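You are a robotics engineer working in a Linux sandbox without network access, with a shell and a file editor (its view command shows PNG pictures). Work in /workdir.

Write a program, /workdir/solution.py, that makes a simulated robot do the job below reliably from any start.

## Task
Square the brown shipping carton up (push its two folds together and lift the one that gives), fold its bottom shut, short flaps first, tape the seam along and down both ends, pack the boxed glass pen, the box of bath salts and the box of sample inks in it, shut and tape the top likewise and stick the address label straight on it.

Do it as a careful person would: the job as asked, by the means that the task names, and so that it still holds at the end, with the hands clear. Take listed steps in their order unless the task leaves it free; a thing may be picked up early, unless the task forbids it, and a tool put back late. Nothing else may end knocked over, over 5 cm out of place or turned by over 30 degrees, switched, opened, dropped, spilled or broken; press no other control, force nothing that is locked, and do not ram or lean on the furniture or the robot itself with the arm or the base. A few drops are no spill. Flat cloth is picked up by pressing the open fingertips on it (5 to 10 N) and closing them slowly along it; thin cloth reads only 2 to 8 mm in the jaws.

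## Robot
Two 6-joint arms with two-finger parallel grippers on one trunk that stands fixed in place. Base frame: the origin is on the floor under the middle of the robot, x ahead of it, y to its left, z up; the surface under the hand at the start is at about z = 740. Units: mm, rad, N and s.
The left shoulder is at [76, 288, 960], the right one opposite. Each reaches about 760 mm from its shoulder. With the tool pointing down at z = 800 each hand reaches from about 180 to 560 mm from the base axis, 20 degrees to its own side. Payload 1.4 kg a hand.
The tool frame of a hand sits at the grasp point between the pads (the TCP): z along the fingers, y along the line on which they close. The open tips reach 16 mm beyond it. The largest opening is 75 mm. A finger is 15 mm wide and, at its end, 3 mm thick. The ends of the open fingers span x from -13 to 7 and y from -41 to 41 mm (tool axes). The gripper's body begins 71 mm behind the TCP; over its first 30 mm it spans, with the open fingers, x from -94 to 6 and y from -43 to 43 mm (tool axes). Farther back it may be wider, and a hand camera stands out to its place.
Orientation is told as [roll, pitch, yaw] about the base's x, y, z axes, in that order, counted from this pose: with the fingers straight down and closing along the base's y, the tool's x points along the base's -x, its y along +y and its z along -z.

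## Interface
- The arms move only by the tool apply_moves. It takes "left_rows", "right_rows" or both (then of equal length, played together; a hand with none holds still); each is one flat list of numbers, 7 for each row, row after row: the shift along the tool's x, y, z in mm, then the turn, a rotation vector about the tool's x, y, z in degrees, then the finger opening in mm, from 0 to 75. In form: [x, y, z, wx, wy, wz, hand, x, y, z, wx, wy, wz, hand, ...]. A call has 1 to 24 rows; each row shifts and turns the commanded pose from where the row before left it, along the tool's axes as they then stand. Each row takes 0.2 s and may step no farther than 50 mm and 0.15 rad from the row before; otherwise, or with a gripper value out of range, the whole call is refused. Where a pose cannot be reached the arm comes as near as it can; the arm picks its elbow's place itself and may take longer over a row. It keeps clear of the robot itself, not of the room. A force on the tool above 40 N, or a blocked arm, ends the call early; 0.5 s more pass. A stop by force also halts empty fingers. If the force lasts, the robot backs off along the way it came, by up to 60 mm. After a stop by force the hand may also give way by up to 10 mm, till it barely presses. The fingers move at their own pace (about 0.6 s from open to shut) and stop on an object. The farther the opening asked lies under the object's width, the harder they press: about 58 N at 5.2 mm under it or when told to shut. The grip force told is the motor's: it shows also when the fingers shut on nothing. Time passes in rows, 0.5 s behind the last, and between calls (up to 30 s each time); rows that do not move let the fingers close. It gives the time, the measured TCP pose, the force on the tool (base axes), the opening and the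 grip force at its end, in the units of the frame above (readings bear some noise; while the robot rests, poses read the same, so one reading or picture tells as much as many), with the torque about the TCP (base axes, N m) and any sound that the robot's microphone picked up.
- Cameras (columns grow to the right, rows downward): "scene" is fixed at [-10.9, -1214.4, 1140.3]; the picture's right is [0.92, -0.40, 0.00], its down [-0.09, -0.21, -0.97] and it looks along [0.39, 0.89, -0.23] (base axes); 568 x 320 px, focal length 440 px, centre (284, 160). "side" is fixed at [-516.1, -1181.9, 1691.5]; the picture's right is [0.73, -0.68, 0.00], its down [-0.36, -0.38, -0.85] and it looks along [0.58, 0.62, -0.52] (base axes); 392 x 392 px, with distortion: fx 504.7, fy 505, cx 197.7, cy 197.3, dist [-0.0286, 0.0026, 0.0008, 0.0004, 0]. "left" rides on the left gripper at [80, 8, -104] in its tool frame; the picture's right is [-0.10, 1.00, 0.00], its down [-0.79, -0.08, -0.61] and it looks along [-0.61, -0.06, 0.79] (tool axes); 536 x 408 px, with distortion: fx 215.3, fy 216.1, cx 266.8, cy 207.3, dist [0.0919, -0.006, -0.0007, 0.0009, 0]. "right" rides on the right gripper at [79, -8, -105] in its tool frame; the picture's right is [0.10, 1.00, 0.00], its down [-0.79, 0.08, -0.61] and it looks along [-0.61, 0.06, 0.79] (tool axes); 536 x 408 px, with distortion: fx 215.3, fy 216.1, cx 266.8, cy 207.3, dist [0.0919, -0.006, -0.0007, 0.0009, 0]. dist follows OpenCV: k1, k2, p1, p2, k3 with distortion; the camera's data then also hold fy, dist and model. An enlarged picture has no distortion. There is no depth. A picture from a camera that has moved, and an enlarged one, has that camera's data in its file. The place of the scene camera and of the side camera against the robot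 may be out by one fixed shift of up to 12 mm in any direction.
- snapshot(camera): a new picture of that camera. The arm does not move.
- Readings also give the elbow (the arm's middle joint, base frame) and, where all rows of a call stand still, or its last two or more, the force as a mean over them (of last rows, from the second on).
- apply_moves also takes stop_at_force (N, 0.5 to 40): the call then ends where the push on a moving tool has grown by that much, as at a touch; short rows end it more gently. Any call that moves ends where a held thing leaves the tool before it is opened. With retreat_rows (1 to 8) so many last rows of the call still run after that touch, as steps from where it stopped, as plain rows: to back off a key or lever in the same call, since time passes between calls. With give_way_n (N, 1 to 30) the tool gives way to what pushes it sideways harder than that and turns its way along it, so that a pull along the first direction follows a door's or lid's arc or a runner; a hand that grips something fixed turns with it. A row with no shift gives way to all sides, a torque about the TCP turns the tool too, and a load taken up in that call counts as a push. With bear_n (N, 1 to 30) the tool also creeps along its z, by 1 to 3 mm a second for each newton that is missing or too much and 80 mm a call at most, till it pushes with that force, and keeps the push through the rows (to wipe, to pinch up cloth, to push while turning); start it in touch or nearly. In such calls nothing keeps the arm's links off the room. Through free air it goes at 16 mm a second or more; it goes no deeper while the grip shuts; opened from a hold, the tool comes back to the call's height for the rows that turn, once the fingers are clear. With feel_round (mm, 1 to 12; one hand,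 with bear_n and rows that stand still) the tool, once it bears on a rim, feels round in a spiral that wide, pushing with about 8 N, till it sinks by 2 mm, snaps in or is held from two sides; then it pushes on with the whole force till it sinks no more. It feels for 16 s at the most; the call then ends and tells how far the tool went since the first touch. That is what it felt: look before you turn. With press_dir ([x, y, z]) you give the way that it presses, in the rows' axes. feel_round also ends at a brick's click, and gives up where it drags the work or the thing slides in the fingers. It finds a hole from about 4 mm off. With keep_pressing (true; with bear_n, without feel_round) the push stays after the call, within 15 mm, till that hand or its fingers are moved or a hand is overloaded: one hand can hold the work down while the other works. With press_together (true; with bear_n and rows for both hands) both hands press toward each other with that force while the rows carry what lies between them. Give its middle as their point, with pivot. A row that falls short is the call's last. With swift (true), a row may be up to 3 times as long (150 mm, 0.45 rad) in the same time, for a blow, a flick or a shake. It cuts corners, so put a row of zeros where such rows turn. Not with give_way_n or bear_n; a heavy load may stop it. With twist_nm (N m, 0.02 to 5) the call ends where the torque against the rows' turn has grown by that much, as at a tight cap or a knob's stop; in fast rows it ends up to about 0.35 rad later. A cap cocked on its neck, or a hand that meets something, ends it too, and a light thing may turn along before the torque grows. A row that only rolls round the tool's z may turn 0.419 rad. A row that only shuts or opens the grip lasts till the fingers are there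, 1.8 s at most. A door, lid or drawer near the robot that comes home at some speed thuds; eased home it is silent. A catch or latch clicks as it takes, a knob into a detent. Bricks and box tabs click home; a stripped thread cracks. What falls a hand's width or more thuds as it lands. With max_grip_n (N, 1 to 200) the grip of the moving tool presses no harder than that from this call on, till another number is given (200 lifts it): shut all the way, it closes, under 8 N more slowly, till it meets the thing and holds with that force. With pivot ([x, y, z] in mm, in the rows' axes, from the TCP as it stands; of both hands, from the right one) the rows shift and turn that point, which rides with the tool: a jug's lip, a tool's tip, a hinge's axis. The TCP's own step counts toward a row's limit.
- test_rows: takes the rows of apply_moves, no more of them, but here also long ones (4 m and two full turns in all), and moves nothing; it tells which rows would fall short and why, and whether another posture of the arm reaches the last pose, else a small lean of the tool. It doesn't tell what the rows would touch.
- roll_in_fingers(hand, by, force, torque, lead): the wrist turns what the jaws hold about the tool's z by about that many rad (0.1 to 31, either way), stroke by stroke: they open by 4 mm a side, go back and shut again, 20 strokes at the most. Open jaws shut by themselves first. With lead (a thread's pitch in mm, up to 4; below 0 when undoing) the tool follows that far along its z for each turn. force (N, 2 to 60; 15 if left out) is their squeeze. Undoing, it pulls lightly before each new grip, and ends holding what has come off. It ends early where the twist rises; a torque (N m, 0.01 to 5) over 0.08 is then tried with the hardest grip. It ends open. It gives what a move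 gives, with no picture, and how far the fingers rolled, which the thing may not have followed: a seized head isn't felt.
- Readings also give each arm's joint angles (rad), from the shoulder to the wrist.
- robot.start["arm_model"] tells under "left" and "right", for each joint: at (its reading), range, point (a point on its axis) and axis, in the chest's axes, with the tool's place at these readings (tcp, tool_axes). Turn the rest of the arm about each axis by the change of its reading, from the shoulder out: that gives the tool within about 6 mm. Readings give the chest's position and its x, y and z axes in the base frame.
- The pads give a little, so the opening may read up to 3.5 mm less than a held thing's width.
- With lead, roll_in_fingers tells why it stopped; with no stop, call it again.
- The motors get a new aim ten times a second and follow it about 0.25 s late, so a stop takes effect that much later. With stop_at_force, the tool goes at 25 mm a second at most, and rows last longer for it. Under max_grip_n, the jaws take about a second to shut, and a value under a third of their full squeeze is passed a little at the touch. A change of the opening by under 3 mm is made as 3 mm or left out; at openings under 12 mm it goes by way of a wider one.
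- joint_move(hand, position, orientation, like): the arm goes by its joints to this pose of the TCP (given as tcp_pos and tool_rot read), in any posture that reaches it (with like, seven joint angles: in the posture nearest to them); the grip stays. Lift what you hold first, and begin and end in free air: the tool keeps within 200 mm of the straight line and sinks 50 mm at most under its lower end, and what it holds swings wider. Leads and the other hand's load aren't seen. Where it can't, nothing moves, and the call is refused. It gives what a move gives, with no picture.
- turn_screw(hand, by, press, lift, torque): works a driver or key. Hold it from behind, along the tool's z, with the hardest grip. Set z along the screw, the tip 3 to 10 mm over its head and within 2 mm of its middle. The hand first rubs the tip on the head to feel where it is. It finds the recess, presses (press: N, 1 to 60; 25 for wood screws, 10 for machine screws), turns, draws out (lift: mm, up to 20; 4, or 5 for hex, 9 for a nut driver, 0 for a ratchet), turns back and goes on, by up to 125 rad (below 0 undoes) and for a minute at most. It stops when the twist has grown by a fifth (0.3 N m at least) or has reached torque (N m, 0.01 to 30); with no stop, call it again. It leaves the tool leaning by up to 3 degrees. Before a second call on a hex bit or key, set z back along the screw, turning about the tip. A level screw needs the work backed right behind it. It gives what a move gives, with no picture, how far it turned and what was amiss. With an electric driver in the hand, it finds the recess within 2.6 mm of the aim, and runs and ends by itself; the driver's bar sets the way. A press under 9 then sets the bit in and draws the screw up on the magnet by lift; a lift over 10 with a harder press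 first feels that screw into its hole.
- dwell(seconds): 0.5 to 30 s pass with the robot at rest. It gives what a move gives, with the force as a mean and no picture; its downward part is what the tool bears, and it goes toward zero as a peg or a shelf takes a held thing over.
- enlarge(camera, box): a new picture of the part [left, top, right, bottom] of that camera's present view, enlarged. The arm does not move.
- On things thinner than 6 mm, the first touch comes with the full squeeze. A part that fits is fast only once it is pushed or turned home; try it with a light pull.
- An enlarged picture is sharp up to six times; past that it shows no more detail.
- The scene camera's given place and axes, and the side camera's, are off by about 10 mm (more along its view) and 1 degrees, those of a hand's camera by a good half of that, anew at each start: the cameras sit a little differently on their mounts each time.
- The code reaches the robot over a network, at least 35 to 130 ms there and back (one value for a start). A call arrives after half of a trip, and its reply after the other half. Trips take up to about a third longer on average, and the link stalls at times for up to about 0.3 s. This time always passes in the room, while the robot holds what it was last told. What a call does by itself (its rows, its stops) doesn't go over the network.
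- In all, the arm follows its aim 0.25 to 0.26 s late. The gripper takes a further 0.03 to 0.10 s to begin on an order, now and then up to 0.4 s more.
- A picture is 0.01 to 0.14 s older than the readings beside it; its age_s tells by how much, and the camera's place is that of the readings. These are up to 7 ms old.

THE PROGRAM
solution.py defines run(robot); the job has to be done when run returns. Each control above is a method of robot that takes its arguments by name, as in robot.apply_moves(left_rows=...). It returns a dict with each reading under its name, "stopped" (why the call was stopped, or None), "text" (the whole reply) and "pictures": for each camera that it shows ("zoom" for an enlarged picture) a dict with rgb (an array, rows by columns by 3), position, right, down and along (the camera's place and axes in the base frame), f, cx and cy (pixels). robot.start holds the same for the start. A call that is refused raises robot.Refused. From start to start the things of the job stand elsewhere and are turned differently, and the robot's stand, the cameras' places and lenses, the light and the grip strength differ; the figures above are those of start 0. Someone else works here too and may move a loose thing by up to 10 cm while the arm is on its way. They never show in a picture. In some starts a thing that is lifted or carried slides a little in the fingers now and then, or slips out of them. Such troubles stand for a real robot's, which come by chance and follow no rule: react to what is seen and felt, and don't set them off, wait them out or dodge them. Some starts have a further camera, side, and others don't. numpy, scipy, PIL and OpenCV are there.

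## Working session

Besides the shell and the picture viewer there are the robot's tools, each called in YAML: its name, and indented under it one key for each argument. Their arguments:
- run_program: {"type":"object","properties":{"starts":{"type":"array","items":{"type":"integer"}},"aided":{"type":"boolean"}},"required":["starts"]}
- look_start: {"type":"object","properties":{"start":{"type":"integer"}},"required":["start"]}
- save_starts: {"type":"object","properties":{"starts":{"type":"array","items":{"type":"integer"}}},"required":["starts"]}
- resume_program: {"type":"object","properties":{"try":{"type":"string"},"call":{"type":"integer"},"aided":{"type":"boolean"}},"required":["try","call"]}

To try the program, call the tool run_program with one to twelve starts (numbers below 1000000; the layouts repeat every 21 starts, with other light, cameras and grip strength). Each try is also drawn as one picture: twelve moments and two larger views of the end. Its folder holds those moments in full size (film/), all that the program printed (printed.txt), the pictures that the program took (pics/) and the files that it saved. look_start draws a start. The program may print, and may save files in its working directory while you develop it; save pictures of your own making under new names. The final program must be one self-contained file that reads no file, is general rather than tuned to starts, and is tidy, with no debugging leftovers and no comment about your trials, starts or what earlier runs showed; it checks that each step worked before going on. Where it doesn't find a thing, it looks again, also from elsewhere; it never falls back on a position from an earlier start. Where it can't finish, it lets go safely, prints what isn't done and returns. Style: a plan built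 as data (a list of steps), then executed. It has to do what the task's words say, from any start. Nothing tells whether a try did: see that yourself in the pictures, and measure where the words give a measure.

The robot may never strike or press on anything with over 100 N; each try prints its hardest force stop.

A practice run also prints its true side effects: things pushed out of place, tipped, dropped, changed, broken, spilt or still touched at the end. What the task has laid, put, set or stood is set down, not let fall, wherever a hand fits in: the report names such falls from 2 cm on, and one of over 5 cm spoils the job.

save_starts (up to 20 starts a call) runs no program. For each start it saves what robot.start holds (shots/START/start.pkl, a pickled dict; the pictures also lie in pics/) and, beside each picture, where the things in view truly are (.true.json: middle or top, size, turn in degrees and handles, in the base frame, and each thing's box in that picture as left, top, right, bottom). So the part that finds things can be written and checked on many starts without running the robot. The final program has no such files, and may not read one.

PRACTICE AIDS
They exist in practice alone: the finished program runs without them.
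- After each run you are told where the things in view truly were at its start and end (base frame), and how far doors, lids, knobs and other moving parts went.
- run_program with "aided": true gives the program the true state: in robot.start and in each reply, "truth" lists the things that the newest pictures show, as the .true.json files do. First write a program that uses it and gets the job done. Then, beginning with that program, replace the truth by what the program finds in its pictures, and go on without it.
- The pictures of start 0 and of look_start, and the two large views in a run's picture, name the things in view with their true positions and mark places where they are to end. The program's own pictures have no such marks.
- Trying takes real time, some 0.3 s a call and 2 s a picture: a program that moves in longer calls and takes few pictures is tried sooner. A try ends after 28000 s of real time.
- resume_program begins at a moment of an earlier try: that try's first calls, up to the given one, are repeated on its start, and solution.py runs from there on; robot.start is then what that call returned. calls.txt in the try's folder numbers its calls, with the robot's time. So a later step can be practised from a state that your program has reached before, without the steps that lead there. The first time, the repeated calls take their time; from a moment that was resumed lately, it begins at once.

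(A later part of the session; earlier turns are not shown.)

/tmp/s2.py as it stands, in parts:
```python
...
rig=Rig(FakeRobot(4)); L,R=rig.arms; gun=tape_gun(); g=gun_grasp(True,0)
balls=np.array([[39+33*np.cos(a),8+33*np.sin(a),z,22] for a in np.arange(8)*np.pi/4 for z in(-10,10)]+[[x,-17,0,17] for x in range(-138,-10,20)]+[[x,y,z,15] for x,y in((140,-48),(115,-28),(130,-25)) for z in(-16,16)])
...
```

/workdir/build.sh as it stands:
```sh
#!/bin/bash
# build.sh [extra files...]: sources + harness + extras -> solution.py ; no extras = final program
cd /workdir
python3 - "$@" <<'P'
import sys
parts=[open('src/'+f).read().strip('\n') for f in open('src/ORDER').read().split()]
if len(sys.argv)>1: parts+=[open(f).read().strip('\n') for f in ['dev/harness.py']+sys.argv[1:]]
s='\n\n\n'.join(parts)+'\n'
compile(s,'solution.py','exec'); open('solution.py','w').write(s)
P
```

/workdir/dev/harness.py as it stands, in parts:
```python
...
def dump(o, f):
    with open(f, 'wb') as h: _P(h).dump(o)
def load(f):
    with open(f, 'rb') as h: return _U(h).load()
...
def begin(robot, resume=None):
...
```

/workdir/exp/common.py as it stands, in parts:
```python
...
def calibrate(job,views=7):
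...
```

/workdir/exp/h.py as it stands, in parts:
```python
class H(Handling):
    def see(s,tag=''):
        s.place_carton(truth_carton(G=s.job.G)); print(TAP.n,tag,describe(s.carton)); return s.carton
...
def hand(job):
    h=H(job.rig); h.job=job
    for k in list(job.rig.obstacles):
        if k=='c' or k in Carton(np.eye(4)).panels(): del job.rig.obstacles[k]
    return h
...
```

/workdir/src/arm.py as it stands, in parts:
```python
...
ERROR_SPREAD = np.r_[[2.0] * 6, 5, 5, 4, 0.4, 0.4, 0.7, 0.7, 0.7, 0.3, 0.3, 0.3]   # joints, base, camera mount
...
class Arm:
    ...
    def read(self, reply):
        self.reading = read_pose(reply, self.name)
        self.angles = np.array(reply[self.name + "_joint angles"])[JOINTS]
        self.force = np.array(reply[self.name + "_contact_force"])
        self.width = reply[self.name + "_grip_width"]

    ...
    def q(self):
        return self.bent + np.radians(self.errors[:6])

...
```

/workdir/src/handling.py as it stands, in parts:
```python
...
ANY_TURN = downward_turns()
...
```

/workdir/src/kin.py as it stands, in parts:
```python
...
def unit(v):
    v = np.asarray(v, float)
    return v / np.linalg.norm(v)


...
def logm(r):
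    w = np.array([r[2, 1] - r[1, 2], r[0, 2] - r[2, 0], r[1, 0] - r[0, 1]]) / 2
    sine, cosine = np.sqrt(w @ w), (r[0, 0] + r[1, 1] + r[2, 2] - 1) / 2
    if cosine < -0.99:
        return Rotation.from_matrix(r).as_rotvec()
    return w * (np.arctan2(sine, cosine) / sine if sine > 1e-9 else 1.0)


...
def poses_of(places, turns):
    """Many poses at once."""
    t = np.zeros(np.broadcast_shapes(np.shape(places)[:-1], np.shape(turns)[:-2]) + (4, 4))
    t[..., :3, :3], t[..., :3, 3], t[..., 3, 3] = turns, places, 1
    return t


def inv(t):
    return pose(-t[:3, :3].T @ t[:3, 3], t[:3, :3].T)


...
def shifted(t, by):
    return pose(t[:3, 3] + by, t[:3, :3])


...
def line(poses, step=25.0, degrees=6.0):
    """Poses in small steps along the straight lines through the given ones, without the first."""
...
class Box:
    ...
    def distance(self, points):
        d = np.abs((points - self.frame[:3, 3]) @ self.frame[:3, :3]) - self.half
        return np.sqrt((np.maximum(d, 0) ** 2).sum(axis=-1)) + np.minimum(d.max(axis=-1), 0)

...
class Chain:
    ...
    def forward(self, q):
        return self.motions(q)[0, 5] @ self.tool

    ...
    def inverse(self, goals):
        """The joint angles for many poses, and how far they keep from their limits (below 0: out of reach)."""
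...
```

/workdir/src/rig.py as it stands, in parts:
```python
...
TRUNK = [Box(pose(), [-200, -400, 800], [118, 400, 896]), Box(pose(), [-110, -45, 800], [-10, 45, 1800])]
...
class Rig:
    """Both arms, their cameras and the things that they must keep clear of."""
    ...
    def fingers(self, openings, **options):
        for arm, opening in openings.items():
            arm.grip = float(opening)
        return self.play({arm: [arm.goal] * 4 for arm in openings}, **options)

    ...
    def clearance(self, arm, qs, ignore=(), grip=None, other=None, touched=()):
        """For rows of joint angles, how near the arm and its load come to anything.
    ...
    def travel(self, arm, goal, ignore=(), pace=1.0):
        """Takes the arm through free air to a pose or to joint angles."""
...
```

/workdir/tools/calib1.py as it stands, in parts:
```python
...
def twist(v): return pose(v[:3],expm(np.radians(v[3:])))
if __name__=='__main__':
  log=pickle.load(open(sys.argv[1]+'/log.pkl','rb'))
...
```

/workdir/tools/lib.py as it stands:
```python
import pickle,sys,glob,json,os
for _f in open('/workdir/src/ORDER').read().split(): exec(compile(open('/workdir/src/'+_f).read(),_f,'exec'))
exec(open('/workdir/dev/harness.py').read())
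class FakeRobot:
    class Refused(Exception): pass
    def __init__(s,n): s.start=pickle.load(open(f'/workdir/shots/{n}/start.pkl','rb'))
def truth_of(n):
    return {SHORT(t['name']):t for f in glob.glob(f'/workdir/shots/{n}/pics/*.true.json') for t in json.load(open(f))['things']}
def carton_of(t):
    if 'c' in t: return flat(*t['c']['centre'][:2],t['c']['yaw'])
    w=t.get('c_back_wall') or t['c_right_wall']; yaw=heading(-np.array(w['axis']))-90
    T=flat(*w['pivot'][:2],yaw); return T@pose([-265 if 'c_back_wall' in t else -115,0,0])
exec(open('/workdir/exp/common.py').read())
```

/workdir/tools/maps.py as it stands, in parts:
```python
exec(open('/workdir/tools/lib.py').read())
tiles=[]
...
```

resume_program:
  try: "042_start4"
  call: 299
  aided: true

```text
start 4: the program ran to its end; ended at 688 s after 6 calls; force stops 0; side effects: po gun is still touched; picture: runs/043_start4/film.png
truly, at the start (base frame, mm): brown shipping carton middle [353.0, -154.0, 742.0], turned -77.0 degrees; boxed glass pen middle [313.0, 116.0, 756.0], turned 73.0 degrees; brown shipping carton inside top [305.0, -165.0, 818.0], turned -77.0 degrees; box of bath salts middle [478.0, 219.0, 760.0], turned -14.0 degrees; box of sample inks middle [436.0, 91.0, 762.0], turned -161.0 degrees; address label middle [581.0, 65.0, 815.0], turned -85.0 degrees; brown shipping carton left wall middle [344.0, -115.0, 748.0], turned to 2.0 degrees (shut 90.0, open 0.0); brown shipping carton front bottom flap middle [262.0, -175.0, 742.0], turned to 0.0 degrees (shut 90.0, open 0.0); brown shipping carton back wall middle [386.0, -301.0, 751.0], turned to 178.0 degrees (shut 90.0, open 0.0); brown shipping carton left bottom flap middle [257.0, -135.0, 748.0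], turned to 0.0 degrees (shut 90.0, open 0.0); brown shipping carton back bottom flap middle [295.0, -321.0, 751.0], turned to 0.0 degrees (shut 90.0, open 0.0); brown shipping carton front top flap middle [445.0, -134.0, 742.0], turned to 0.0 degrees (shut 90.0, open 0.0); brown shipping carton left top flap middle [432.0, -95.0, 748.0], turned to 0.0 degrees (shut 90.0, open 0.0); brown shipping carton right wall middle [395.0, -340.0, 744.0], turned to 2.0 degrees (shut 90.0, open 0.0); brown shipping carton back top flap middle [478.0, -280.0, 751.0], turned to 0.0 degrees (shut 90.0, open 0.0); brown shipping carton right bottom flap middle [307.0, -359.0, 744.0], turned to -0.0 degrees (shut 90.0, open 0.0)
truly, at the end (base frame, mm): brown shipping carton middle [333.0, -191.0, 871.0], turned -83.0 degrees; boxed glass pen middle [295.0, 322.0, 756.0], turned 79.0 degrees; brown shipping carton inside top [409.0, -182.0, 921.0], turned -83.0 degrees; box of bath salts middle [502.0, 368.0, 760.0], turned -1.0 degrees; box of sample inks middle [412.0, 321.0, 762.0], turned -151.0 degrees; address label middle [581.0, 65.0, 815.0], turned -85.0 degrees; red tape gun middle [382.0, 40.0, 1008.0], turned -84.0 degrees; brown shipping carton left wall middle [396.0, -67.0, 871.0], turned to 89.2 degrees (shut 90.0, open 0.0); brown shipping carton left bottom flap middle [400.0, -105.0, 923.0], turned to 90.0 degrees (shut 90.0, open 0.0); brown shipping carton left top flap middle [396.0, -68.0, 782.0], turned to 0.8 degrees (shut 90.0, open 0.0); brown shipping carton back bottom flap middle [448.0, -180.0, 927.0], turned to 90.3 degrees (shut 90.0, open 0.0); brown shipping carton front bottom flap middle [371.0, -187.0, 927.0], turned to 90.3 degrees (shut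 90.0, open 0.0); brown shipping carton back wall middle [486.0, -175.0, 871.0], turned to 90.8 degrees (shut 90.0, open 0.0); label feeder middle [607.0, 67.0, 777.0], turned -85.0 degrees; brown shipping carton right bottom flap middle [419.0, -261.0, 923.0], turned to 90.0 degrees (shut 90.0, open 0.0); brown shipping carton back top flap middle [486.0, -175.0, 778.0], turned to 0.2 degrees (shut 90.0, open 0.0)
truly, parts that move: brown shipping carton left wall turns from 90 (shut) to 0 (open) degrees: 2 at the start, 2 to 89.3 on the way, 89.2 at the end; brown shipping carton front bottom flap turns from 90 (shut) to 0 (open) degrees: 0 at the start, 0 to 90.3 on the way, 90.3 at the end; brown shipping carton back wall turns from 90 (shut) to 0 (open) degrees: 178 at the start, 90.7 to 178 on the way, 90.8 at the end; brown shipping carton left bottom flap turns from 90 (shut) to 0 (open) degrees: 0 at the start, 0 to 90 on the way, 90 at the end; brown shipping carton back bottom flap turns from 90 (shut) to 0 (open) degrees: 0 at the start, 0 to 90.3 on the way, 90.3 at the end; brown shipping carton front top flap turns from 90 (shut) to 0 (open) degrees: 0 at the start, 0 to 1.5 on the way, 1.2 at the end; brown shipping carton left top flap turns from 90 (shut) to 0 (open) degrees: 0 at the start, 0 to 0.8 on the way, 0.8 at the end; brown shipping carton right wall turns from 90 (shut) to 0 (open) degrees: 2 at the start, 2 to 89.3 on the way, 89.2 at the end
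centre': [581.0, 65.0, 815.0], 'size': [76.0, 114.0, 0.0], 'yaw': -85.0, 'tilt': 0, 'foot_top_z': [814.0, 816.0]}, {'name': 'red tape gun', 'centre': [382.0, 40.0, 1008.0], 'size': [307.0, 125.0, 58.0], 'yaw': -84.0, 'tilt': 90, 'foot_top_z': [927.0, 1089.0], 'handles': [[372.0, 134.0, 1003.0]]}, {'name': 'brown shipping carton left wall', 'centre': [396.0, -67.0, 871.0], 'moves': 'turns', 'axis': [0.0, 0.0, 1.0], 'pivot': [471.0, -61.0, 871.0], 'now': 89.2, 'shut_open': [90.0, 0.0]}, {'name': 'brown shipping carton left bottom flap', 'centre': [400.0, -105.0, 923.0], 'handles': [[427.0, -132.0, 923.0]], 'moves': 'turns', 'axis': [0.99, 0.1, 0.0], 'pivot': [396.0, -67.0, 923.0], 'now': 90.0, 'shut_open': [90.0, 0.0]}, {'name': 'brown shipping carton left top flap', 'centre': [396.0, -68.0, 782.0], 'handles': [[396.0, -68.0, 752.0]], 'moves': 'turns', 'axis': [-0.99, -0.1, 0.0], 'pivot': [396.0, -67.0, 820.0], 'now': 0.8, 'shut_open': [90.0, 0.0]}, {'name': 'brown shipping carton back bottom flap', 'centre': [448.0, -180.0, 927.0], 'handles': [[423.0, -220.0, 927.0]], 'moves': 'turns', 'axis': [0.12, -0.99, 0.0], 'pivot': [486.0, -175.0, 927.0], 'now': 90.3, 'shut_open': [90.0, 0.0]}, {'name': 'brown shipping carton front bottom flap', 'centre': [371.0, -187.0, 927.0], 'handles': [[396.0, -146.0, 927.0]], 'moves': 'turns', 'axis': [-0.12, 0.99, 0.0], 'pivot': [333.0, -191.0, 927.0], 'now': 90.3, 'shut_open': [90.0, 0.0]}, {'name': 'brown shipping carton back wall', 'centre': [486.0, -175.0, 871.0], 'moves': 'turns', 'axis': [0.0, 0.0, 1.0], 'pivot': [498.0, -290.0, 871.0], 'now': 90.8, 'shut_open': [90.0, 0.0]}, {'name': 'label feeder', 'centre': [607.0, 67.0, 777.0], 'size': [120.0, 118.0, 75.0], 'yaw': -85.0, 'tilt': 0, 'foot_top_z': [740.0, 815.0]}, {'name': 'brown shipping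 carton right bottom flap', 'centre': [419.0, -261.0, 923.0], 'handles': [[392.0, -234.0, 923.0]], 'moves': 'turns', 'axis': [-0.99, -0.1, 0.0], 'pivot': [423.0, -299.0, 923.0], 'now': 90.0, 'shut_open': [90.0, 0.0]}, {'name': 'brown shipping carton back top flap', 'centre': [486.0, -175.0, 778.0], 'handles': [[486.0, -175.0, 748.0]], 'moves': 'turns', 'axis': [-0.12, 0.99, 0.0], 'pivot': [486.0, -175.0, 816.0], 'now': 0.2, 'shut_open': [90.0, 0.0]}, {'name': 'brown shipping carton front top flap', 'centre': [334.0, -191.0, 778.0], 'handles': [[335.0, -191.0, 748.0]], 'moves': 'turns', 'axis': [0.12, -0.99, 0.0], 'pivot': [333.0, -191.0, 816.0], 'now': 1.2, 'shut_open': [90.0, 0.0]}]}
```

```bash
cd /workdir && sed "s/'truth'.*//" runs/043_start4/printed.txt | cut -c1-900
```

```text
[-28.2 -11.8 108.7  68.9  89.9   0.1] [ 69.3  36.5 109.2 -52.9 152.7 -79.4]
{'stopped': None, 'text': 'left hand would fall short: row 2 (row 2: the arm would meet the other arm; short by 216.0 mm and 0.0 rad; another posture of the arm reaches the last pose)', 'left hand would fall short': 'row 2 (row 2: the arm would meet the other arm; short by 216.0 mm and 0.0 rad; another posture of the arm reaches the last pose)', 
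{'stopped': None, 'text': 'left hand would fall short: row 8, 9, 10, 11 (row 8: the arm would meet the other arm; short by 39.0 mm and 0.0 rad; another posture of the arm reaches the last pose)', 'left hand would fall short': 'row 8, 9, 10, 11 (row 8: the arm would meet the other arm; short by 39.0 mm and 0.0 rad; another posture of the arm reaches the last pose)', 
{'stopped': None, 'text': "left hand would fall short: row 1 (row 1: the arm would meet the robot's body; short by 154.0 mm and 0.0 rad; no clear posture reaches the last pose from here)", 'left hand would fall short': "row 1 (row 1: the arm would meet the robot's body; short by 154.0 mm and 0.0 rad; no clear posture reaches the last pose from here)", 
{'stopped': None, 'text': 'every row is in reach', 'every row is in reach': '', 
```

```bash
cd /workdir && cat > exp/e27.py <<'E'
def rows_to(arm,poses):
    out=[]; s=arm.sent
    for p in poses:
        st=inv(s)@p; s=p; out+=[*st[:3,3],*np.degrees(logm(st[:3,:3])),arm.grip]
    return [float(x) for x in out]
def run(robot):
    job=begin(robot,'035*/ck_0220*'); rig=job.rig; L,R=rig.arms; h=hand(job); h.see()
    rig.travel(L,np.array([0,0,1.7,1.0,1.57,0])); rig.travel(R,np.array([0,0,1.7,1.0,1.57,0])); rig.fingers({L:30,R:30})
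    rig.obstacles={}; rng=np.random.default_rng(1); data=[]
    for a in rig.arms: a.calibrate(np.zeros(len(ERROR_SPREAD)))
    def ok(a,p0,p1):
        qs,s=a.chain.inverse(line([p0,p1],20,5)); return qs if s.min()>0.02 and (len(qs)<2 or np.abs(np.diff(qs,axis=0)).max()<.4) else None
    def rnd(a,lo,hi):
        while True:
            P=poses_of(rng.uniform(lo,hi,(50,3))*[1,a.side,1],ANY_TURN[rng.integers(0,len(ANY_TURN),50)]); q,s=a.chain.inverse(P)
            for p in P[s>0.05]:
                qs=ok(a,a.sent,p)
                if qs is not None: return p,qs
    t0=time.time()
    while len(data)<900 and time.time()-t0<420 and not (globals().get('DRY') and len(data)>5):
        A,B=(L,R) if rng.random()<.5 else (R,L); body=len(data)%4==3
        pb,qb=rnd(B,[250,-150,780],[550,250,1100]) if not body else (B.sent,B.chain.inverse(B.sent)[0])
        for _ in range(6):
            pa,qa=rnd(A,[220,-50,780],[550,450,1150])
            n=max(len(qa),len(qb)); QA,QB=(q[np.linspace(0,len(q)-1,n).round().astype(int)] for q in (qa,qb))
            if rig.clearance(A,QA,other=QB,ignore=('table',)).min()<(15 if body else 45): continue
            tgt=rng.uniform([-50,-350,760],[120,350,1100]) if body else B.balls(qb[-1])[0][0][rng.integers(8,30)]+rng.normal(0,40,3)
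            src=A.balls(qa[-1])[0][0][rng.integers(8,40)]
            pe=shifted(pa,tgt-src); qs,s=A.chain.inverse(line([pa,pe],10,5)); k=np.argmax(np.r_[s,-1]<0.02)
            if k<4: continue
            pe=A.chain.forward(qs[k-1])
            if rig.clearance(A,qs[:k],other=qb[-1][None],ignore=('table',)).min()>(40 if body else 20): continue
            txt='' if globals().get('DRY') else robot.test_rows(**{A.name+'_rows':rows_to(A,[pa,pe]),B.name+'_rows':rows_to(B,[pb,pb])})['text']
            data.append(dict(A=A.name,pa=pa,pe=pe,pb=pb,text=txt)); break
    pickle.dump(data,open('probe.pkl','wb')); print(len(data),time.time()-t0)
    for d in data[:8]: print(d['text'][:200])
E
./build.sh exp/common.py exp/h.py exp/tape.py exp/e27.py && python3 tools/dry.py 4
```

```text
220  at [ 411.8 -176.8  871.4] x [0.13, -0.99, -0.0] z [-0.0, 0.0, -1.0] corner 89.3 bot(f,r,b,l) [53.1 87.9 45.8 88.3] top [ 1.5  0.  -0.2  0.8]
6 0.06720900535583496






dry ok: robot s 7 cpu s 0
```

resume_program:
  try: "035_start4"
  call: 220

```text
start 4: the program ran to its end; ended at 713 s after 903 calls; force stops 0; side effects: none; picture: runs/044_start4/film.png
truly, at the start (base frame, mm): brown shipping carton middle [353.0, -154.0, 742.0], turned -77.0 degrees; boxed glass pen middle [313.0, 116.0, 756.0], turned 73.0 degrees; brown shipping carton inside top [305.0, -165.0, 818.0], turned -77.0 degrees; box of bath salts middle [478.0, 219.0, 760.0], turned -14.0 degrees; box of sample inks middle [436.0, 91.0, 762.0], turned -161.0 degrees; address label middle [581.0, 65.0, 815.0], turned -85.0 degrees; brown shipping carton left wall middle [344.0, -115.0, 748.0], turned to 2.0 degrees (shut 90.0, open 0.0); brown shipping carton front bottom flap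 middle [262.0, -175.0, 742.0], turned to 0.0 degrees (shut 90.0, open 0.0); brown shipping carton back wall middle [386.0, -301.0, 751.0], turned to 178.0 degrees (shut 90.0, open 0.0); brown shipping carton left bottom flap middle [257.0, -135.0, 748.0], turned to 0.0 degrees (shut 90.0, open 0.0); brown shipping carton back bottom flap middle [295.0, -321.0, 751.0], turned to 0.0 degrees (shut 90.0, open 0.0); brown shipping carton front top flap middle [445.0, -134.0, 742.0], turned to 0.0 degrees (shut 90.0, open 0.0); brown shipping carton left top flap middle [432.0, -95.0, 748.0], turned to 0.0 degrees (shut 90.0, open 0.0); brown shipping carton right wall middle [395.0, -340.0, 744.0], turned to 2.0 degrees (shut 90.0, open 0.0); brown shipping carton back top flap middle [478.0, -280.0, 751.0], turned to 0.0 degrees (shut 90.0, open 0.0); brown shipping carton right bottom flap middle [307.0, -359.0, 744.0], turned to -0.0 degrees (shut 90.0, open 0.0)
truly, at the end (base frame, mm): brown shipping carton middle [333.0, -193.0, 871.0], turned -83.0 degrees; boxed glass pen middle [295.0, 322.0, 756.0], turned 79.0 degrees; brown shipping carton inside top [409.0, -184.0, 921.0], turned -83.0 degrees; box of bath salts middle [502.0, 368.0, 760.0], turned -1.0 degrees; box of sample inks middle [412.0, 321.0, 762.0], turned -151.0 degrees; address label middle [581.0, 65.0, 815.0], turned -85.0 degrees; brown shipping carton right bottom flap middle [419.0, -263.0, 925.0], turned to 87.9 degrees (shut 90.0, open 0.0); brown shipping carton front bottom flap middle [364.0, -189.0, 950.0], turned to 53.1 degrees (shut 90.0, open 0.0); brown shipping carton right wall middle [423.0, -301.0, 871.0], turned to 89.3 degrees (shut 90.0, open 0.0); brown shipping carton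 back bottom flap middle [459.0, -180.0, 954.0], turned to 45.8 degrees (shut 90.0, open 0.0); brown shipping carton back wall middle [486.0, -177.0, 871.0], turned to 90.7 degrees (shut 90.0, open 0.0); brown shipping carton left bottom flap middle [400.0, -107.0, 924.0], turned to 88.3 degrees (shut 90.0, open 0.0); brown shipping carton right top flap middle [423.0, -301.0, 782.0], turned to 0.0 degrees (shut 90.0, open 0.0); brown shipping carton front top flap middle [334.0, -193.0, 778.0], turned to 1.5 degrees (shut 90.0, open 0.0); brown shipping carton left wall middle [396.0, -69.0, 871.0], turned to 89.3 degrees (shut 90.0, open 0.0); brown shipping carton back top flap middle [486.0, -177.0, 778.0], turned to -0.2 degrees (shut 90.0, open 0.0)
truly, parts that move: brown shipping carton left wall turns from 90 (shut) to 0 (open) degrees: 2 at the start, 2 to 89.3 on the way, 89.3 at the end; brown shipping carton front bottom flap turns from 90 (shut) to 0 (open) degrees: 0 at the start, 0 to 53.1 on the way, 53.1 at the end; brown shipping carton back wall turns from 90 (shut) to 0 (open) degrees: 178 at the start, 90.7 to 178 on the way, 90.7 at the end; brown shipping carton left bottom flap turns from 90 (shut) to 0 (open) degrees: 0 at the start, 0 to 88.3 on the way, 88.3 at the end; brown shipping carton back bottom flap turns from 90 (shut) to 0 (open) degrees: 0 at the start, 0 to 45.8 on the way, 45.8 at the end; brown shipping carton front top flap turns from 90 (shut) to 0 (open) degrees: 0 at the start, 0 to 1.5 on the way, 1.5 at the end; brown shipping carton left top flap turns from 90 (shut) to 0 (open) degrees: 0 at the start, 0 to 0.8 on the way, 0.8 at the end; brown shipping carton right wall turns from 90 (shut) to 0 (open) degrees: 2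 at the start, 2 to 89.3 on the way, 89.3 at the end
220  at [ 411.8 -176.8  871.4] x [0.13, -0.99, -0.0] z [-0.0, 0.0, -1.0] corner 89.3 bot(f,r,b,l) [53.1 87.9 45.8 88.3] top [ 1.5  0.  -0.2  0.8]
900 222.32629799842834
left hand would fall short: row 1, 2 (row 1: the arm would meet the robot's body; short by 22.0 mm and 0.087 rad; no clear posture reaches the last pose from here; it does with the tool turned by [-0.
left hand would fall short: row 2 (row 2: the arm would meet the other arm; short by 150.0 mm and 0.0 rad; another posture of the arm reaches the last pose)
right hand would fall short: row 2 (row 2: the arm would meet the other arm; short by 144.0 mm and 0.0 rad; another posture of the arm reaches the last pose)
right hand would fall short: row 2 (row 2: the arm would meet the robot's body; short by 106.0 mm and 0.0 rad; no clear posture reaches the last pose from here)
right hand would fall short: row 2 (row 2: the arm would meet the other arm; short by 141.0 mm and 0.0 rad; another posture of the arm reaches the last pose)
every row is in reach
left hand would fall short: row 2 (row 2: the arm would meet the other arm; short by 184.0 mm and 0.0 rad; another posture of the arm reaches the last pose)
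right hand would fall short: row 2 (row 2: the arm would meet the robot's body; short by 177.0 mm and 0.0 rad; no clear posture reaches the last pose from here)
```

```bash
cd /workdir && cat > /tmp/p.py <<'E'
exec(open('/workdir/tools/lib.py').read())
from collections import Counter,defaultdict
rig=Rig(FakeRobot(4)); L,R=rig.arms; L.grip=R.grip=30
data=pickle.load(open('/workdir/runs/044_start4/probe.pkl','rb'))
S=[]; cnt=Counter()
for d in data:
    A,B=(L,R) if d['A']=='left' else (R,L); t=d['text']
    m=re.match(d['A']+r" hand would fall short: row 2 \(row 2: the arm would meet (the other arm|the robot's body|itself)[^;]*; short by ([\d.]+) mm and 0.0 rad",t)
    qb=B.motors.inverse(d['pb'])[0][0]
    if m and t.count('fall short')==1:
        v=d['pe'][:3,3]-d['pa'][:3,3]; p=shifted(d['pe'],-unit(v)*float(m[2])); S.append((m[1],A,B,A.motors.inverse(p)[0][0],qb,np.linalg.norm(v),float(m[2]),unit(v),p)); cnt[m[1]]+=1
    elif t.startswith('every'): cnt['free']+=1; S.append(('free',A,B,A.motors.inverse(d['pe'])[0][0],qb,0,0,0,d['pe']))
    else: cnt[re.sub(r'[\d.]+','#',t)[:80]]+=1
if __name__=='__main__' and len(sys.argv)==1:
  print(cnt)
  print([(round(s[5]),s[6]) for s in S[:30]])
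  names=['up']*5+['fore']*6+['j4','j45','j5','j6']+['palm']*9+['neck','st','st','st','cam']+['fing']*28
  by=defaultdict(list)
  for kind,A,B,qa,qb,*_ in S:
    if kind=='the other arm':
        (ca,),ra=A.balls(qa); (cb,),rb=B.balls(qb); D=np.linalg.norm(ca[:,None]-cb,axis=-1)-ra[:,None]-rb; i,j=np.unravel_index(D.argmin(),D.shape); by[tuple(sorted((names[i],names[j])))].append(D.min())
  for k,v in sorted(by.items()): print(k,len(v),np.percentile(v,[0,25,50,75,100]).round())
E
python3 /tmp/p.py
```

```text
Counter({'the other arm': 495, 'free': 229, "the robot's body": 156, "left hand would fall short: row #, # (row #: the arm would meet the robot's body": 11, "right hand would fall short: row #, # (row #: the arm would meet the robot's bod": 5, 'left hand would fall short: row # (row #: the arm would meet the other arm; shor': 3, "left hand would fall short: row # (row #: the arm would meet the robot's body; s": 1})
[(289, 150.0), (279, 144.0), (149, 106.0), (555, 141.0), (0, 0), (382, 184.0), (516, 177.0), (370, 247.0), (346, 3.0), (207, 127.0), (0, 0), (439, 211.0), (349, 25.0), (0, 0), (356, 305.0), (558, 279.0), (254, 73.0), (528, 22.0), (239, 125.0), (554, 118.0), (595, 96.0), (0, 0), (495, 274.0), (463, 80.0), (465, 71.0), (495, 127.0), (559, 322.0), (0, 0), (0, 0), (584, 149.0)]
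('cam', 'cam') 1 [-1. -1. -1. -1. -1.]
('cam', 'fing') 9 [-26. -23. -13.  -7.  -1.]
('cam', 'fore') 2 [-3. -2. -2. -1. -1.]
('cam', 'j4') 8 [-8. -5. -2.  3. 10.]
('cam', 'j45') 5 [-25. -17. -17. -10.  -0.]
('cam', 'j5') 18 [-25. -10.  -9.  -2.  12.]
('cam', 'j6') 6 [-29. -20. -11.  -0.   2.]
('cam', 'neck') 15 [-40. -30. -23. -21.  -4.]
('cam', 'palm') 16 [-29. -25. -24. -16.  10.]
('cam', 'st') 5 [-21. -21. -19. -13. -13.]
('fing', 'fing') 19 [-20. -16. -13.  -6.   7.]
('fing', 'fore') 15 [ 0.  5.  8.  8. 10.]
('fing', 'j4') 14 [ 9. 12. 14. 15. 17.]
('fing', 'j45') 10 [-2.  3.  6. 11. 16.]
('fing', 'j5') 76 [-6.  1.  7. 10. 22.]
('fing', 'j6') 30 [-9. -5. -2.  3. 11.]
('fing', 'neck') 37 [-36. -29. -24. -14.  -0.]
('fing', 'palm') 60 [-25. -18. -14.  -4.  11.]
('fing', 'st') 6 [-13. -12. -10.  -9.  -8.]
('fing', 'up') 7 [-1.  3.  5.  7. 17.]
('fore', 'j4') 1 [11. 11. 11. 11. 11.]
('fore', 'j5') 7 [-3.  4.  5. 10. 32.]
('fore', 'palm') 3 [1. 4. 7. 8. 9.]
('j4', 'j45') 1 [13. 13. 13. 13. 13.]
('j4', 'j5') 13 [-3. -0. 11. 11. 13.]
('j4', 'j6') 2 [3. 3. 4. 4. 5.]
('j4', 'palm') 5 [-1.  1.  4.  6.  8.]
('j45', 'j5') 1 [-0. -0. -0. -0. -0.]
('j5', 'j5') 22 [-10.  -4.  -1.   5.   9.]
('j5', 'j6') 10 [-8. -6. -2.  5. 13.]
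('j5', 'neck') 2 [-7. -7. -7. -7. -7.]
('j5', 'palm') 29 [-16.  -2.   4.   6.  15.]
('j5', 'up') 4 [-10.   5.  17.  29.  40.]
('j6', 'palm') 4 [-6. -4. -1.  3.  9.]
('neck', 'palm') 10 [-39. -32. -28. -26. -17.]
('palm', 'palm') 17 [-28. -26. -24. -22. -12.]
('palm', 'st') 5 [-18. -15. -14. -12.   0.]
```

```bash
cd /workdir && cat > /tmp/p2.py <<'E'
exec(open('/workdir/tools/lib.py').read()); exec(open('/workdir/exp/tape.py').read())
job=load(glob.glob('/workdir/runs/042*/ck_0286*')[0])['job']; rig=job.rig; L,R=rig.arms
print(L.errors,R.errors)
names=['up']*5+['fore']*6+['j4','j45','j5','j6']
qR=np.radians([69.3,36.5,109.2,-52.9,152.7,-79.4]); q=np.radians([58,39,70,29,115,26]); F=L.chain.forward(q); v=np.array([-100,150,150.])
L.grip=44;R.grip=22
def near(qa,qb):
    (ca,),ra=L.balls(qa); (cb,),rb=R.balls(qb); D=np.linalg.norm(ca[:,None]-cb,axis=-1)-ra[:,None]-rb; i,j=np.unravel_index(D.argmin(),D.shape)
    nm=lambda a,i:(names+['held']*len(a.held)+['palm']*9+['neck','st','st','st','cam']+['fing']*28)[i]
    return round(D.min()),nm(L,i),nm(R,j),ca[i].round()
held=R.held
for s in (234,216,180,120,60,0):
    p=shifted(F,unit(v)*s); m=L.motors.inverse(p)[0][0]; mR=qR-np.radians(R.errors[:6])
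    e=[a.errors for a in rig.arms]
    for a in rig.arms: a.calibrate(0*a.errors)
    R.held=held; x=near(m,mR); R.held=held[:0]; y=near(m,mR)
    for a,k in zip(rig.arms,e): a.calibrate(k)
    print(s,x,y)
E
python3 /tmp/p2.py
```

```text
[-1.2  0.3  0.3  1.   0.1 -2.9  1.3 -0.6  0.4  0.1 -0.7  0.1 -0.4  0.4  0.3 -0.1 -0. ] [ 1.   0.1 -0.  -1.8 -0.6  0.4 -1.3  0.6 -0.5 -0.1 -0.7 -0.  -0.1  0.3  0.1 -0.  -0. ]
234 (10, 'cam', 'fore', array([ 177.,   52., 1106.])) (10, 'cam', 'fore', array([ 177.,   52., 1106.]))
216 (-4, 'cam', 'fore', array([ 185.,   40., 1095.])) (-4, 'cam', 'fore', array([ 185.,   40., 1095.]))
180 (-29, 'cam', 'fore', array([ 200.,   17., 1072.])) (-29, 'cam', 'fore', array([ 200.,   17., 1072.]))
120 (-5, 'cam', 'fore', array([ 226.,  -21., 1034.])) (-5, 'cam', 'fore', array([ 226.,  -21., 1034.]))
60 (-1, 'fing', 'held', array([395., -93., 974.])) (15, 'cam', 'cam', array([252., -59., 995.]))
0 (2, 'fing', 'held', array([ 392., -110.,  979.])) (28, 'fore', 'fore', array([ 241.,    9., 1176.]))
```

```bash
cd /workdir; cat > /tmp/p3.py <<'E'
import sys; sys.argv.append('x')
exec(open('/tmp/p.py').read())
names=['up']*5+['fore']*6+['j4','j45','j5','j6']+['palm']*9+['neck','st','st','st','cam']+['fing']*28
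rows=[]
for kind,A,B,qa,qb,*_ in S:
    if kind in("the robot's body",'free'):
        (c,),r=A.balls(qa); c=c*[1,A.side,1]
        D=np.array([b.distance(c[4:])-r[4:] for b in TRUNK]); k,i=np.unravel_index(D.argmin(),D.shape)
        sh=(np.linalg.norm(c[15:,None]-c[None,:4],axis=-1)-r[15:,None]-r[:4]).min()
        rows.append((kind[:4],k,round(D.min()),round(sh),names[i+4],c[i+4].round().tolist(),r[i+4]))
b=[r for r in rows if r[0]!='free']
for k in (0,1): print(k,np.percentile([r[2] for r in b if r[1]==k],[0,10,25,50,75,90,100]))
for r in sorted(b,key=lambda r:r[5][1])[::3]: print(r[1:])
print('free but inside',[r[1:] for r in rows if r[0]=='free' and r[2]<0][:12])
E
python3 /tmp/p3.py
```

```text
0 [-48.  -22.   -1.   22.   40.2  47.  128. ]
1 [-16.  -14.6 -13.2  -8.5   5.2  29.1  41. ]
(np.int64(0), -7, 246, 'j6', [147.0, -188.0, 915.0], np.float64(42.0))
(np.int64(0), -22, 247, 'palm', [84.0, -155.0, 892.0], np.float64(18.0))
(np.int64(0), 3, 279, 'cam', [143.0, -110.0, 877.0], np.float64(22.0))
(np.int64(0), -9, 245, 'fing', [114.0, -104.0, 899.0], np.float64(12.0))
(np.int64(0), 1, 87, 'j5', [111.0, -73.0, 937.0], np.float64(40.0))
(np.int64(0), -27, 182, 'fing', [96.0, -62.0, 881.0], np.float64(12.0))
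(np.int64(0), 37, 160, 'fing', [166.0, -49.0, 908.0], np.float64(12.0))
(np.int64(0), 16, 101, 'j5', [174.0, -33.0, 900.0], np.float64(40.0))
(np.int64(0), 0, 252, 'j6', [130.0, -28.0, 937.0], np.float64(42.0))
(np.int64(1), -13, 143, 'fore', [15.0, -24.0, 1165.0], np.float64(38.0))
(np.int64(0), 29, 218, 'j4', [179.0, -15.0, 931.0], np.float64(42.0))
(np.int64(0), 34, 188, 'fing', [164.0, -11.0, 899.0], np.float64(12.0))
(np.int64(0), -12, 155, 'fing', [118.0, -4.0, 893.0], np.float64(12.0))
(np.int64(0), 45, 156, 'fing', [167.0, 6.0, 839.0], np.float64(4.0))
(np.int64(0), 10, 171, 'cam', [136.0, 14.0, 922.0], np.float64(22.0))
(np.int64(0), 48, 128, 'fing', [169.0, 20.0, 790.0], np.float64(4.0))
(np.int64(0), -23, 195, 'cam', [117.0, 36.0, 865.0], np.float64(22.0))
(np.int64(0), 7, 26, 'j5', [133.0, 45.0, 941.0], np.float64(40.0))
(np.int64(0), -1, 143, 'cam', [64.0, 60.0, 917.0], np.float64(22.0))
(np.int64(0), 46, 126, 'fing', [176.0, 68.0, 846.0], np.float64(12.0))
(np.int64(0), 32, 142, 'palm', [168.0, 84.0, 900.0], np.float64(18.0))
(np.int64(0), 30, 133, 'j6', [152.0, 87.0, 960.0], np.float64(42.0))
(np.int64(0), 37, 174, 'cam', [177.0, 95.0, 864.0], np.float64(22.0))
(np.int64(0), 33, 144, 'j6', [174.0, 108.0, 946.0], np.float64(42.0))
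(np.int64(0), -48, 127, 'cam', [82.0, 114.0, 870.0], np.float64(22.0))
(np.int64(0), 27, 88, 'cam', [60.0, 125.0, 945.0], np.float64(22.0))
(np.int64(0), 20, 4, 'palm', [144.0, 129.0, 923.0], np.float64(18.0))
(np.int64(0), 46, 97, 'fing', [168.0, 141.0, 854.0], np.float64(4.0))
(np.int64(0), 43, 6, 'j6', [191.0, 147.0, 939.0], np.float64(42.0))
(np.int64(0), 42, 130, 'j6', [190.0, 156.0, 939.0], np.float64(42.0))
(np.int64(0), 33, 116, 'cam', [173.0, 164.0, 872.0], np.float64(22.0))
(np.int64(0), 26, 112, 'cam', [166.0, 172.0, 867.0], np.float64(22.0))
(np.int64(0), 0, 98, 'cam', [140.0, 174.0, 863.0], np.float64(22.0))
(np.int64(0), 46, 114, 'fing', [168.0, 180.0, 821.0], np.float64(4.0))
(np.int64(0), 34, 105, 'fing', [156.0, 183.0, 868.0], np.float64(4.0))
(np.int64(0), 42, 47, 'fing', [170.0, 190.0, 909.0], np.float64(12.0))
(np.int64(0), 2, 32, 'cam', [80.0, 198.0, 920.0], np.float64(22.0))
(np.int64(0), 47, 104, 'fing', [177.0, 207.0, 815.0], np.float64(12.0))
(np.int64(0), 25, 41, 'cam', [143.0, 211.0, 936.0], np.float64(22.0))
(np.int64(0), 98, -12, 'fing', [172.0, 225.0, 982.0], np.float64(4.0))
(np.int64(0), 0, 6, 'cam', [83.0, 233.0, 918.0], np.float64(22.0))
(np.int64(0), 41, 88, 'cam', [181.0, 242.0, 863.0], np.float64(22.0))
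(np.int64(0), 63, 13, 'cam', [141.0, 253.0, 977.0], np.float64(22.0))
(np.int64(0), 18, 11, 'cam', [141.0, 267.0, 929.0], np.float64(22.0))
(np.int64(0), 37, -9, 'palm', [173.0, 279.0, 880.0], np.float64(18.0))
(np.int64(0), 32, 40, 'cam', [171.0, 294.0, 901.0], np.float64(22.0))
(np.int64(0), 30, 0, 'fing', [152.0, 300.0, 920.0], np.float64(12.0))
(np.int64(0), 58, 12, 'fing', [145.0, 310.0, 961.0], np.float64(12.0))
(np.int64(0), 26, 50, 'cam', [166.0, 311.0, 897.0], np.float64(22.0))
(np.int64(0), 128, -8, 'cam', [91.0, 321.0, 1046.0], np.float64(22.0))
(np.int64(0), 13, 6, 'fing', [130.0, 328.0, 908.0], np.float64(4.0))
(np.int64(0), 10, 6, 'palm', [135.0, 375.0, 918.0], np.float64(18.0))
free but inside [(np.int64(0), -25, 223, 'cam', [90.0, -2.0, 893.0], np.float64(22.0)), (np.int64(1), -21, 190, 'st', [-28.0, 33.0, 1106.0], np.float64(9.0)), (np.int64(0), -25, 106, 'fing', [96.0, 79.0, 877.0], np.float64(6.0)), (np.int64(0), -4, 113, 'fing', [125.0, -160.0, 899.0], np.float64(12.0)), (np.int64(0), -10, 140, 'cam', [89.0, 81.0, 908.0], np.float64(22.0)), (np.int64(0), -32, 74, 'fing', [83.0, 67.0, 868.0], np.float64(4.0)), (np.int64(0), -9, 239, 'cam', [29.0, -41.0, 909.0], np.float64(22.0)), (np.int64(1), -6, 236, 'fore', [22.0, -23.0, 1184.0], np.float64(38.0))]
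```

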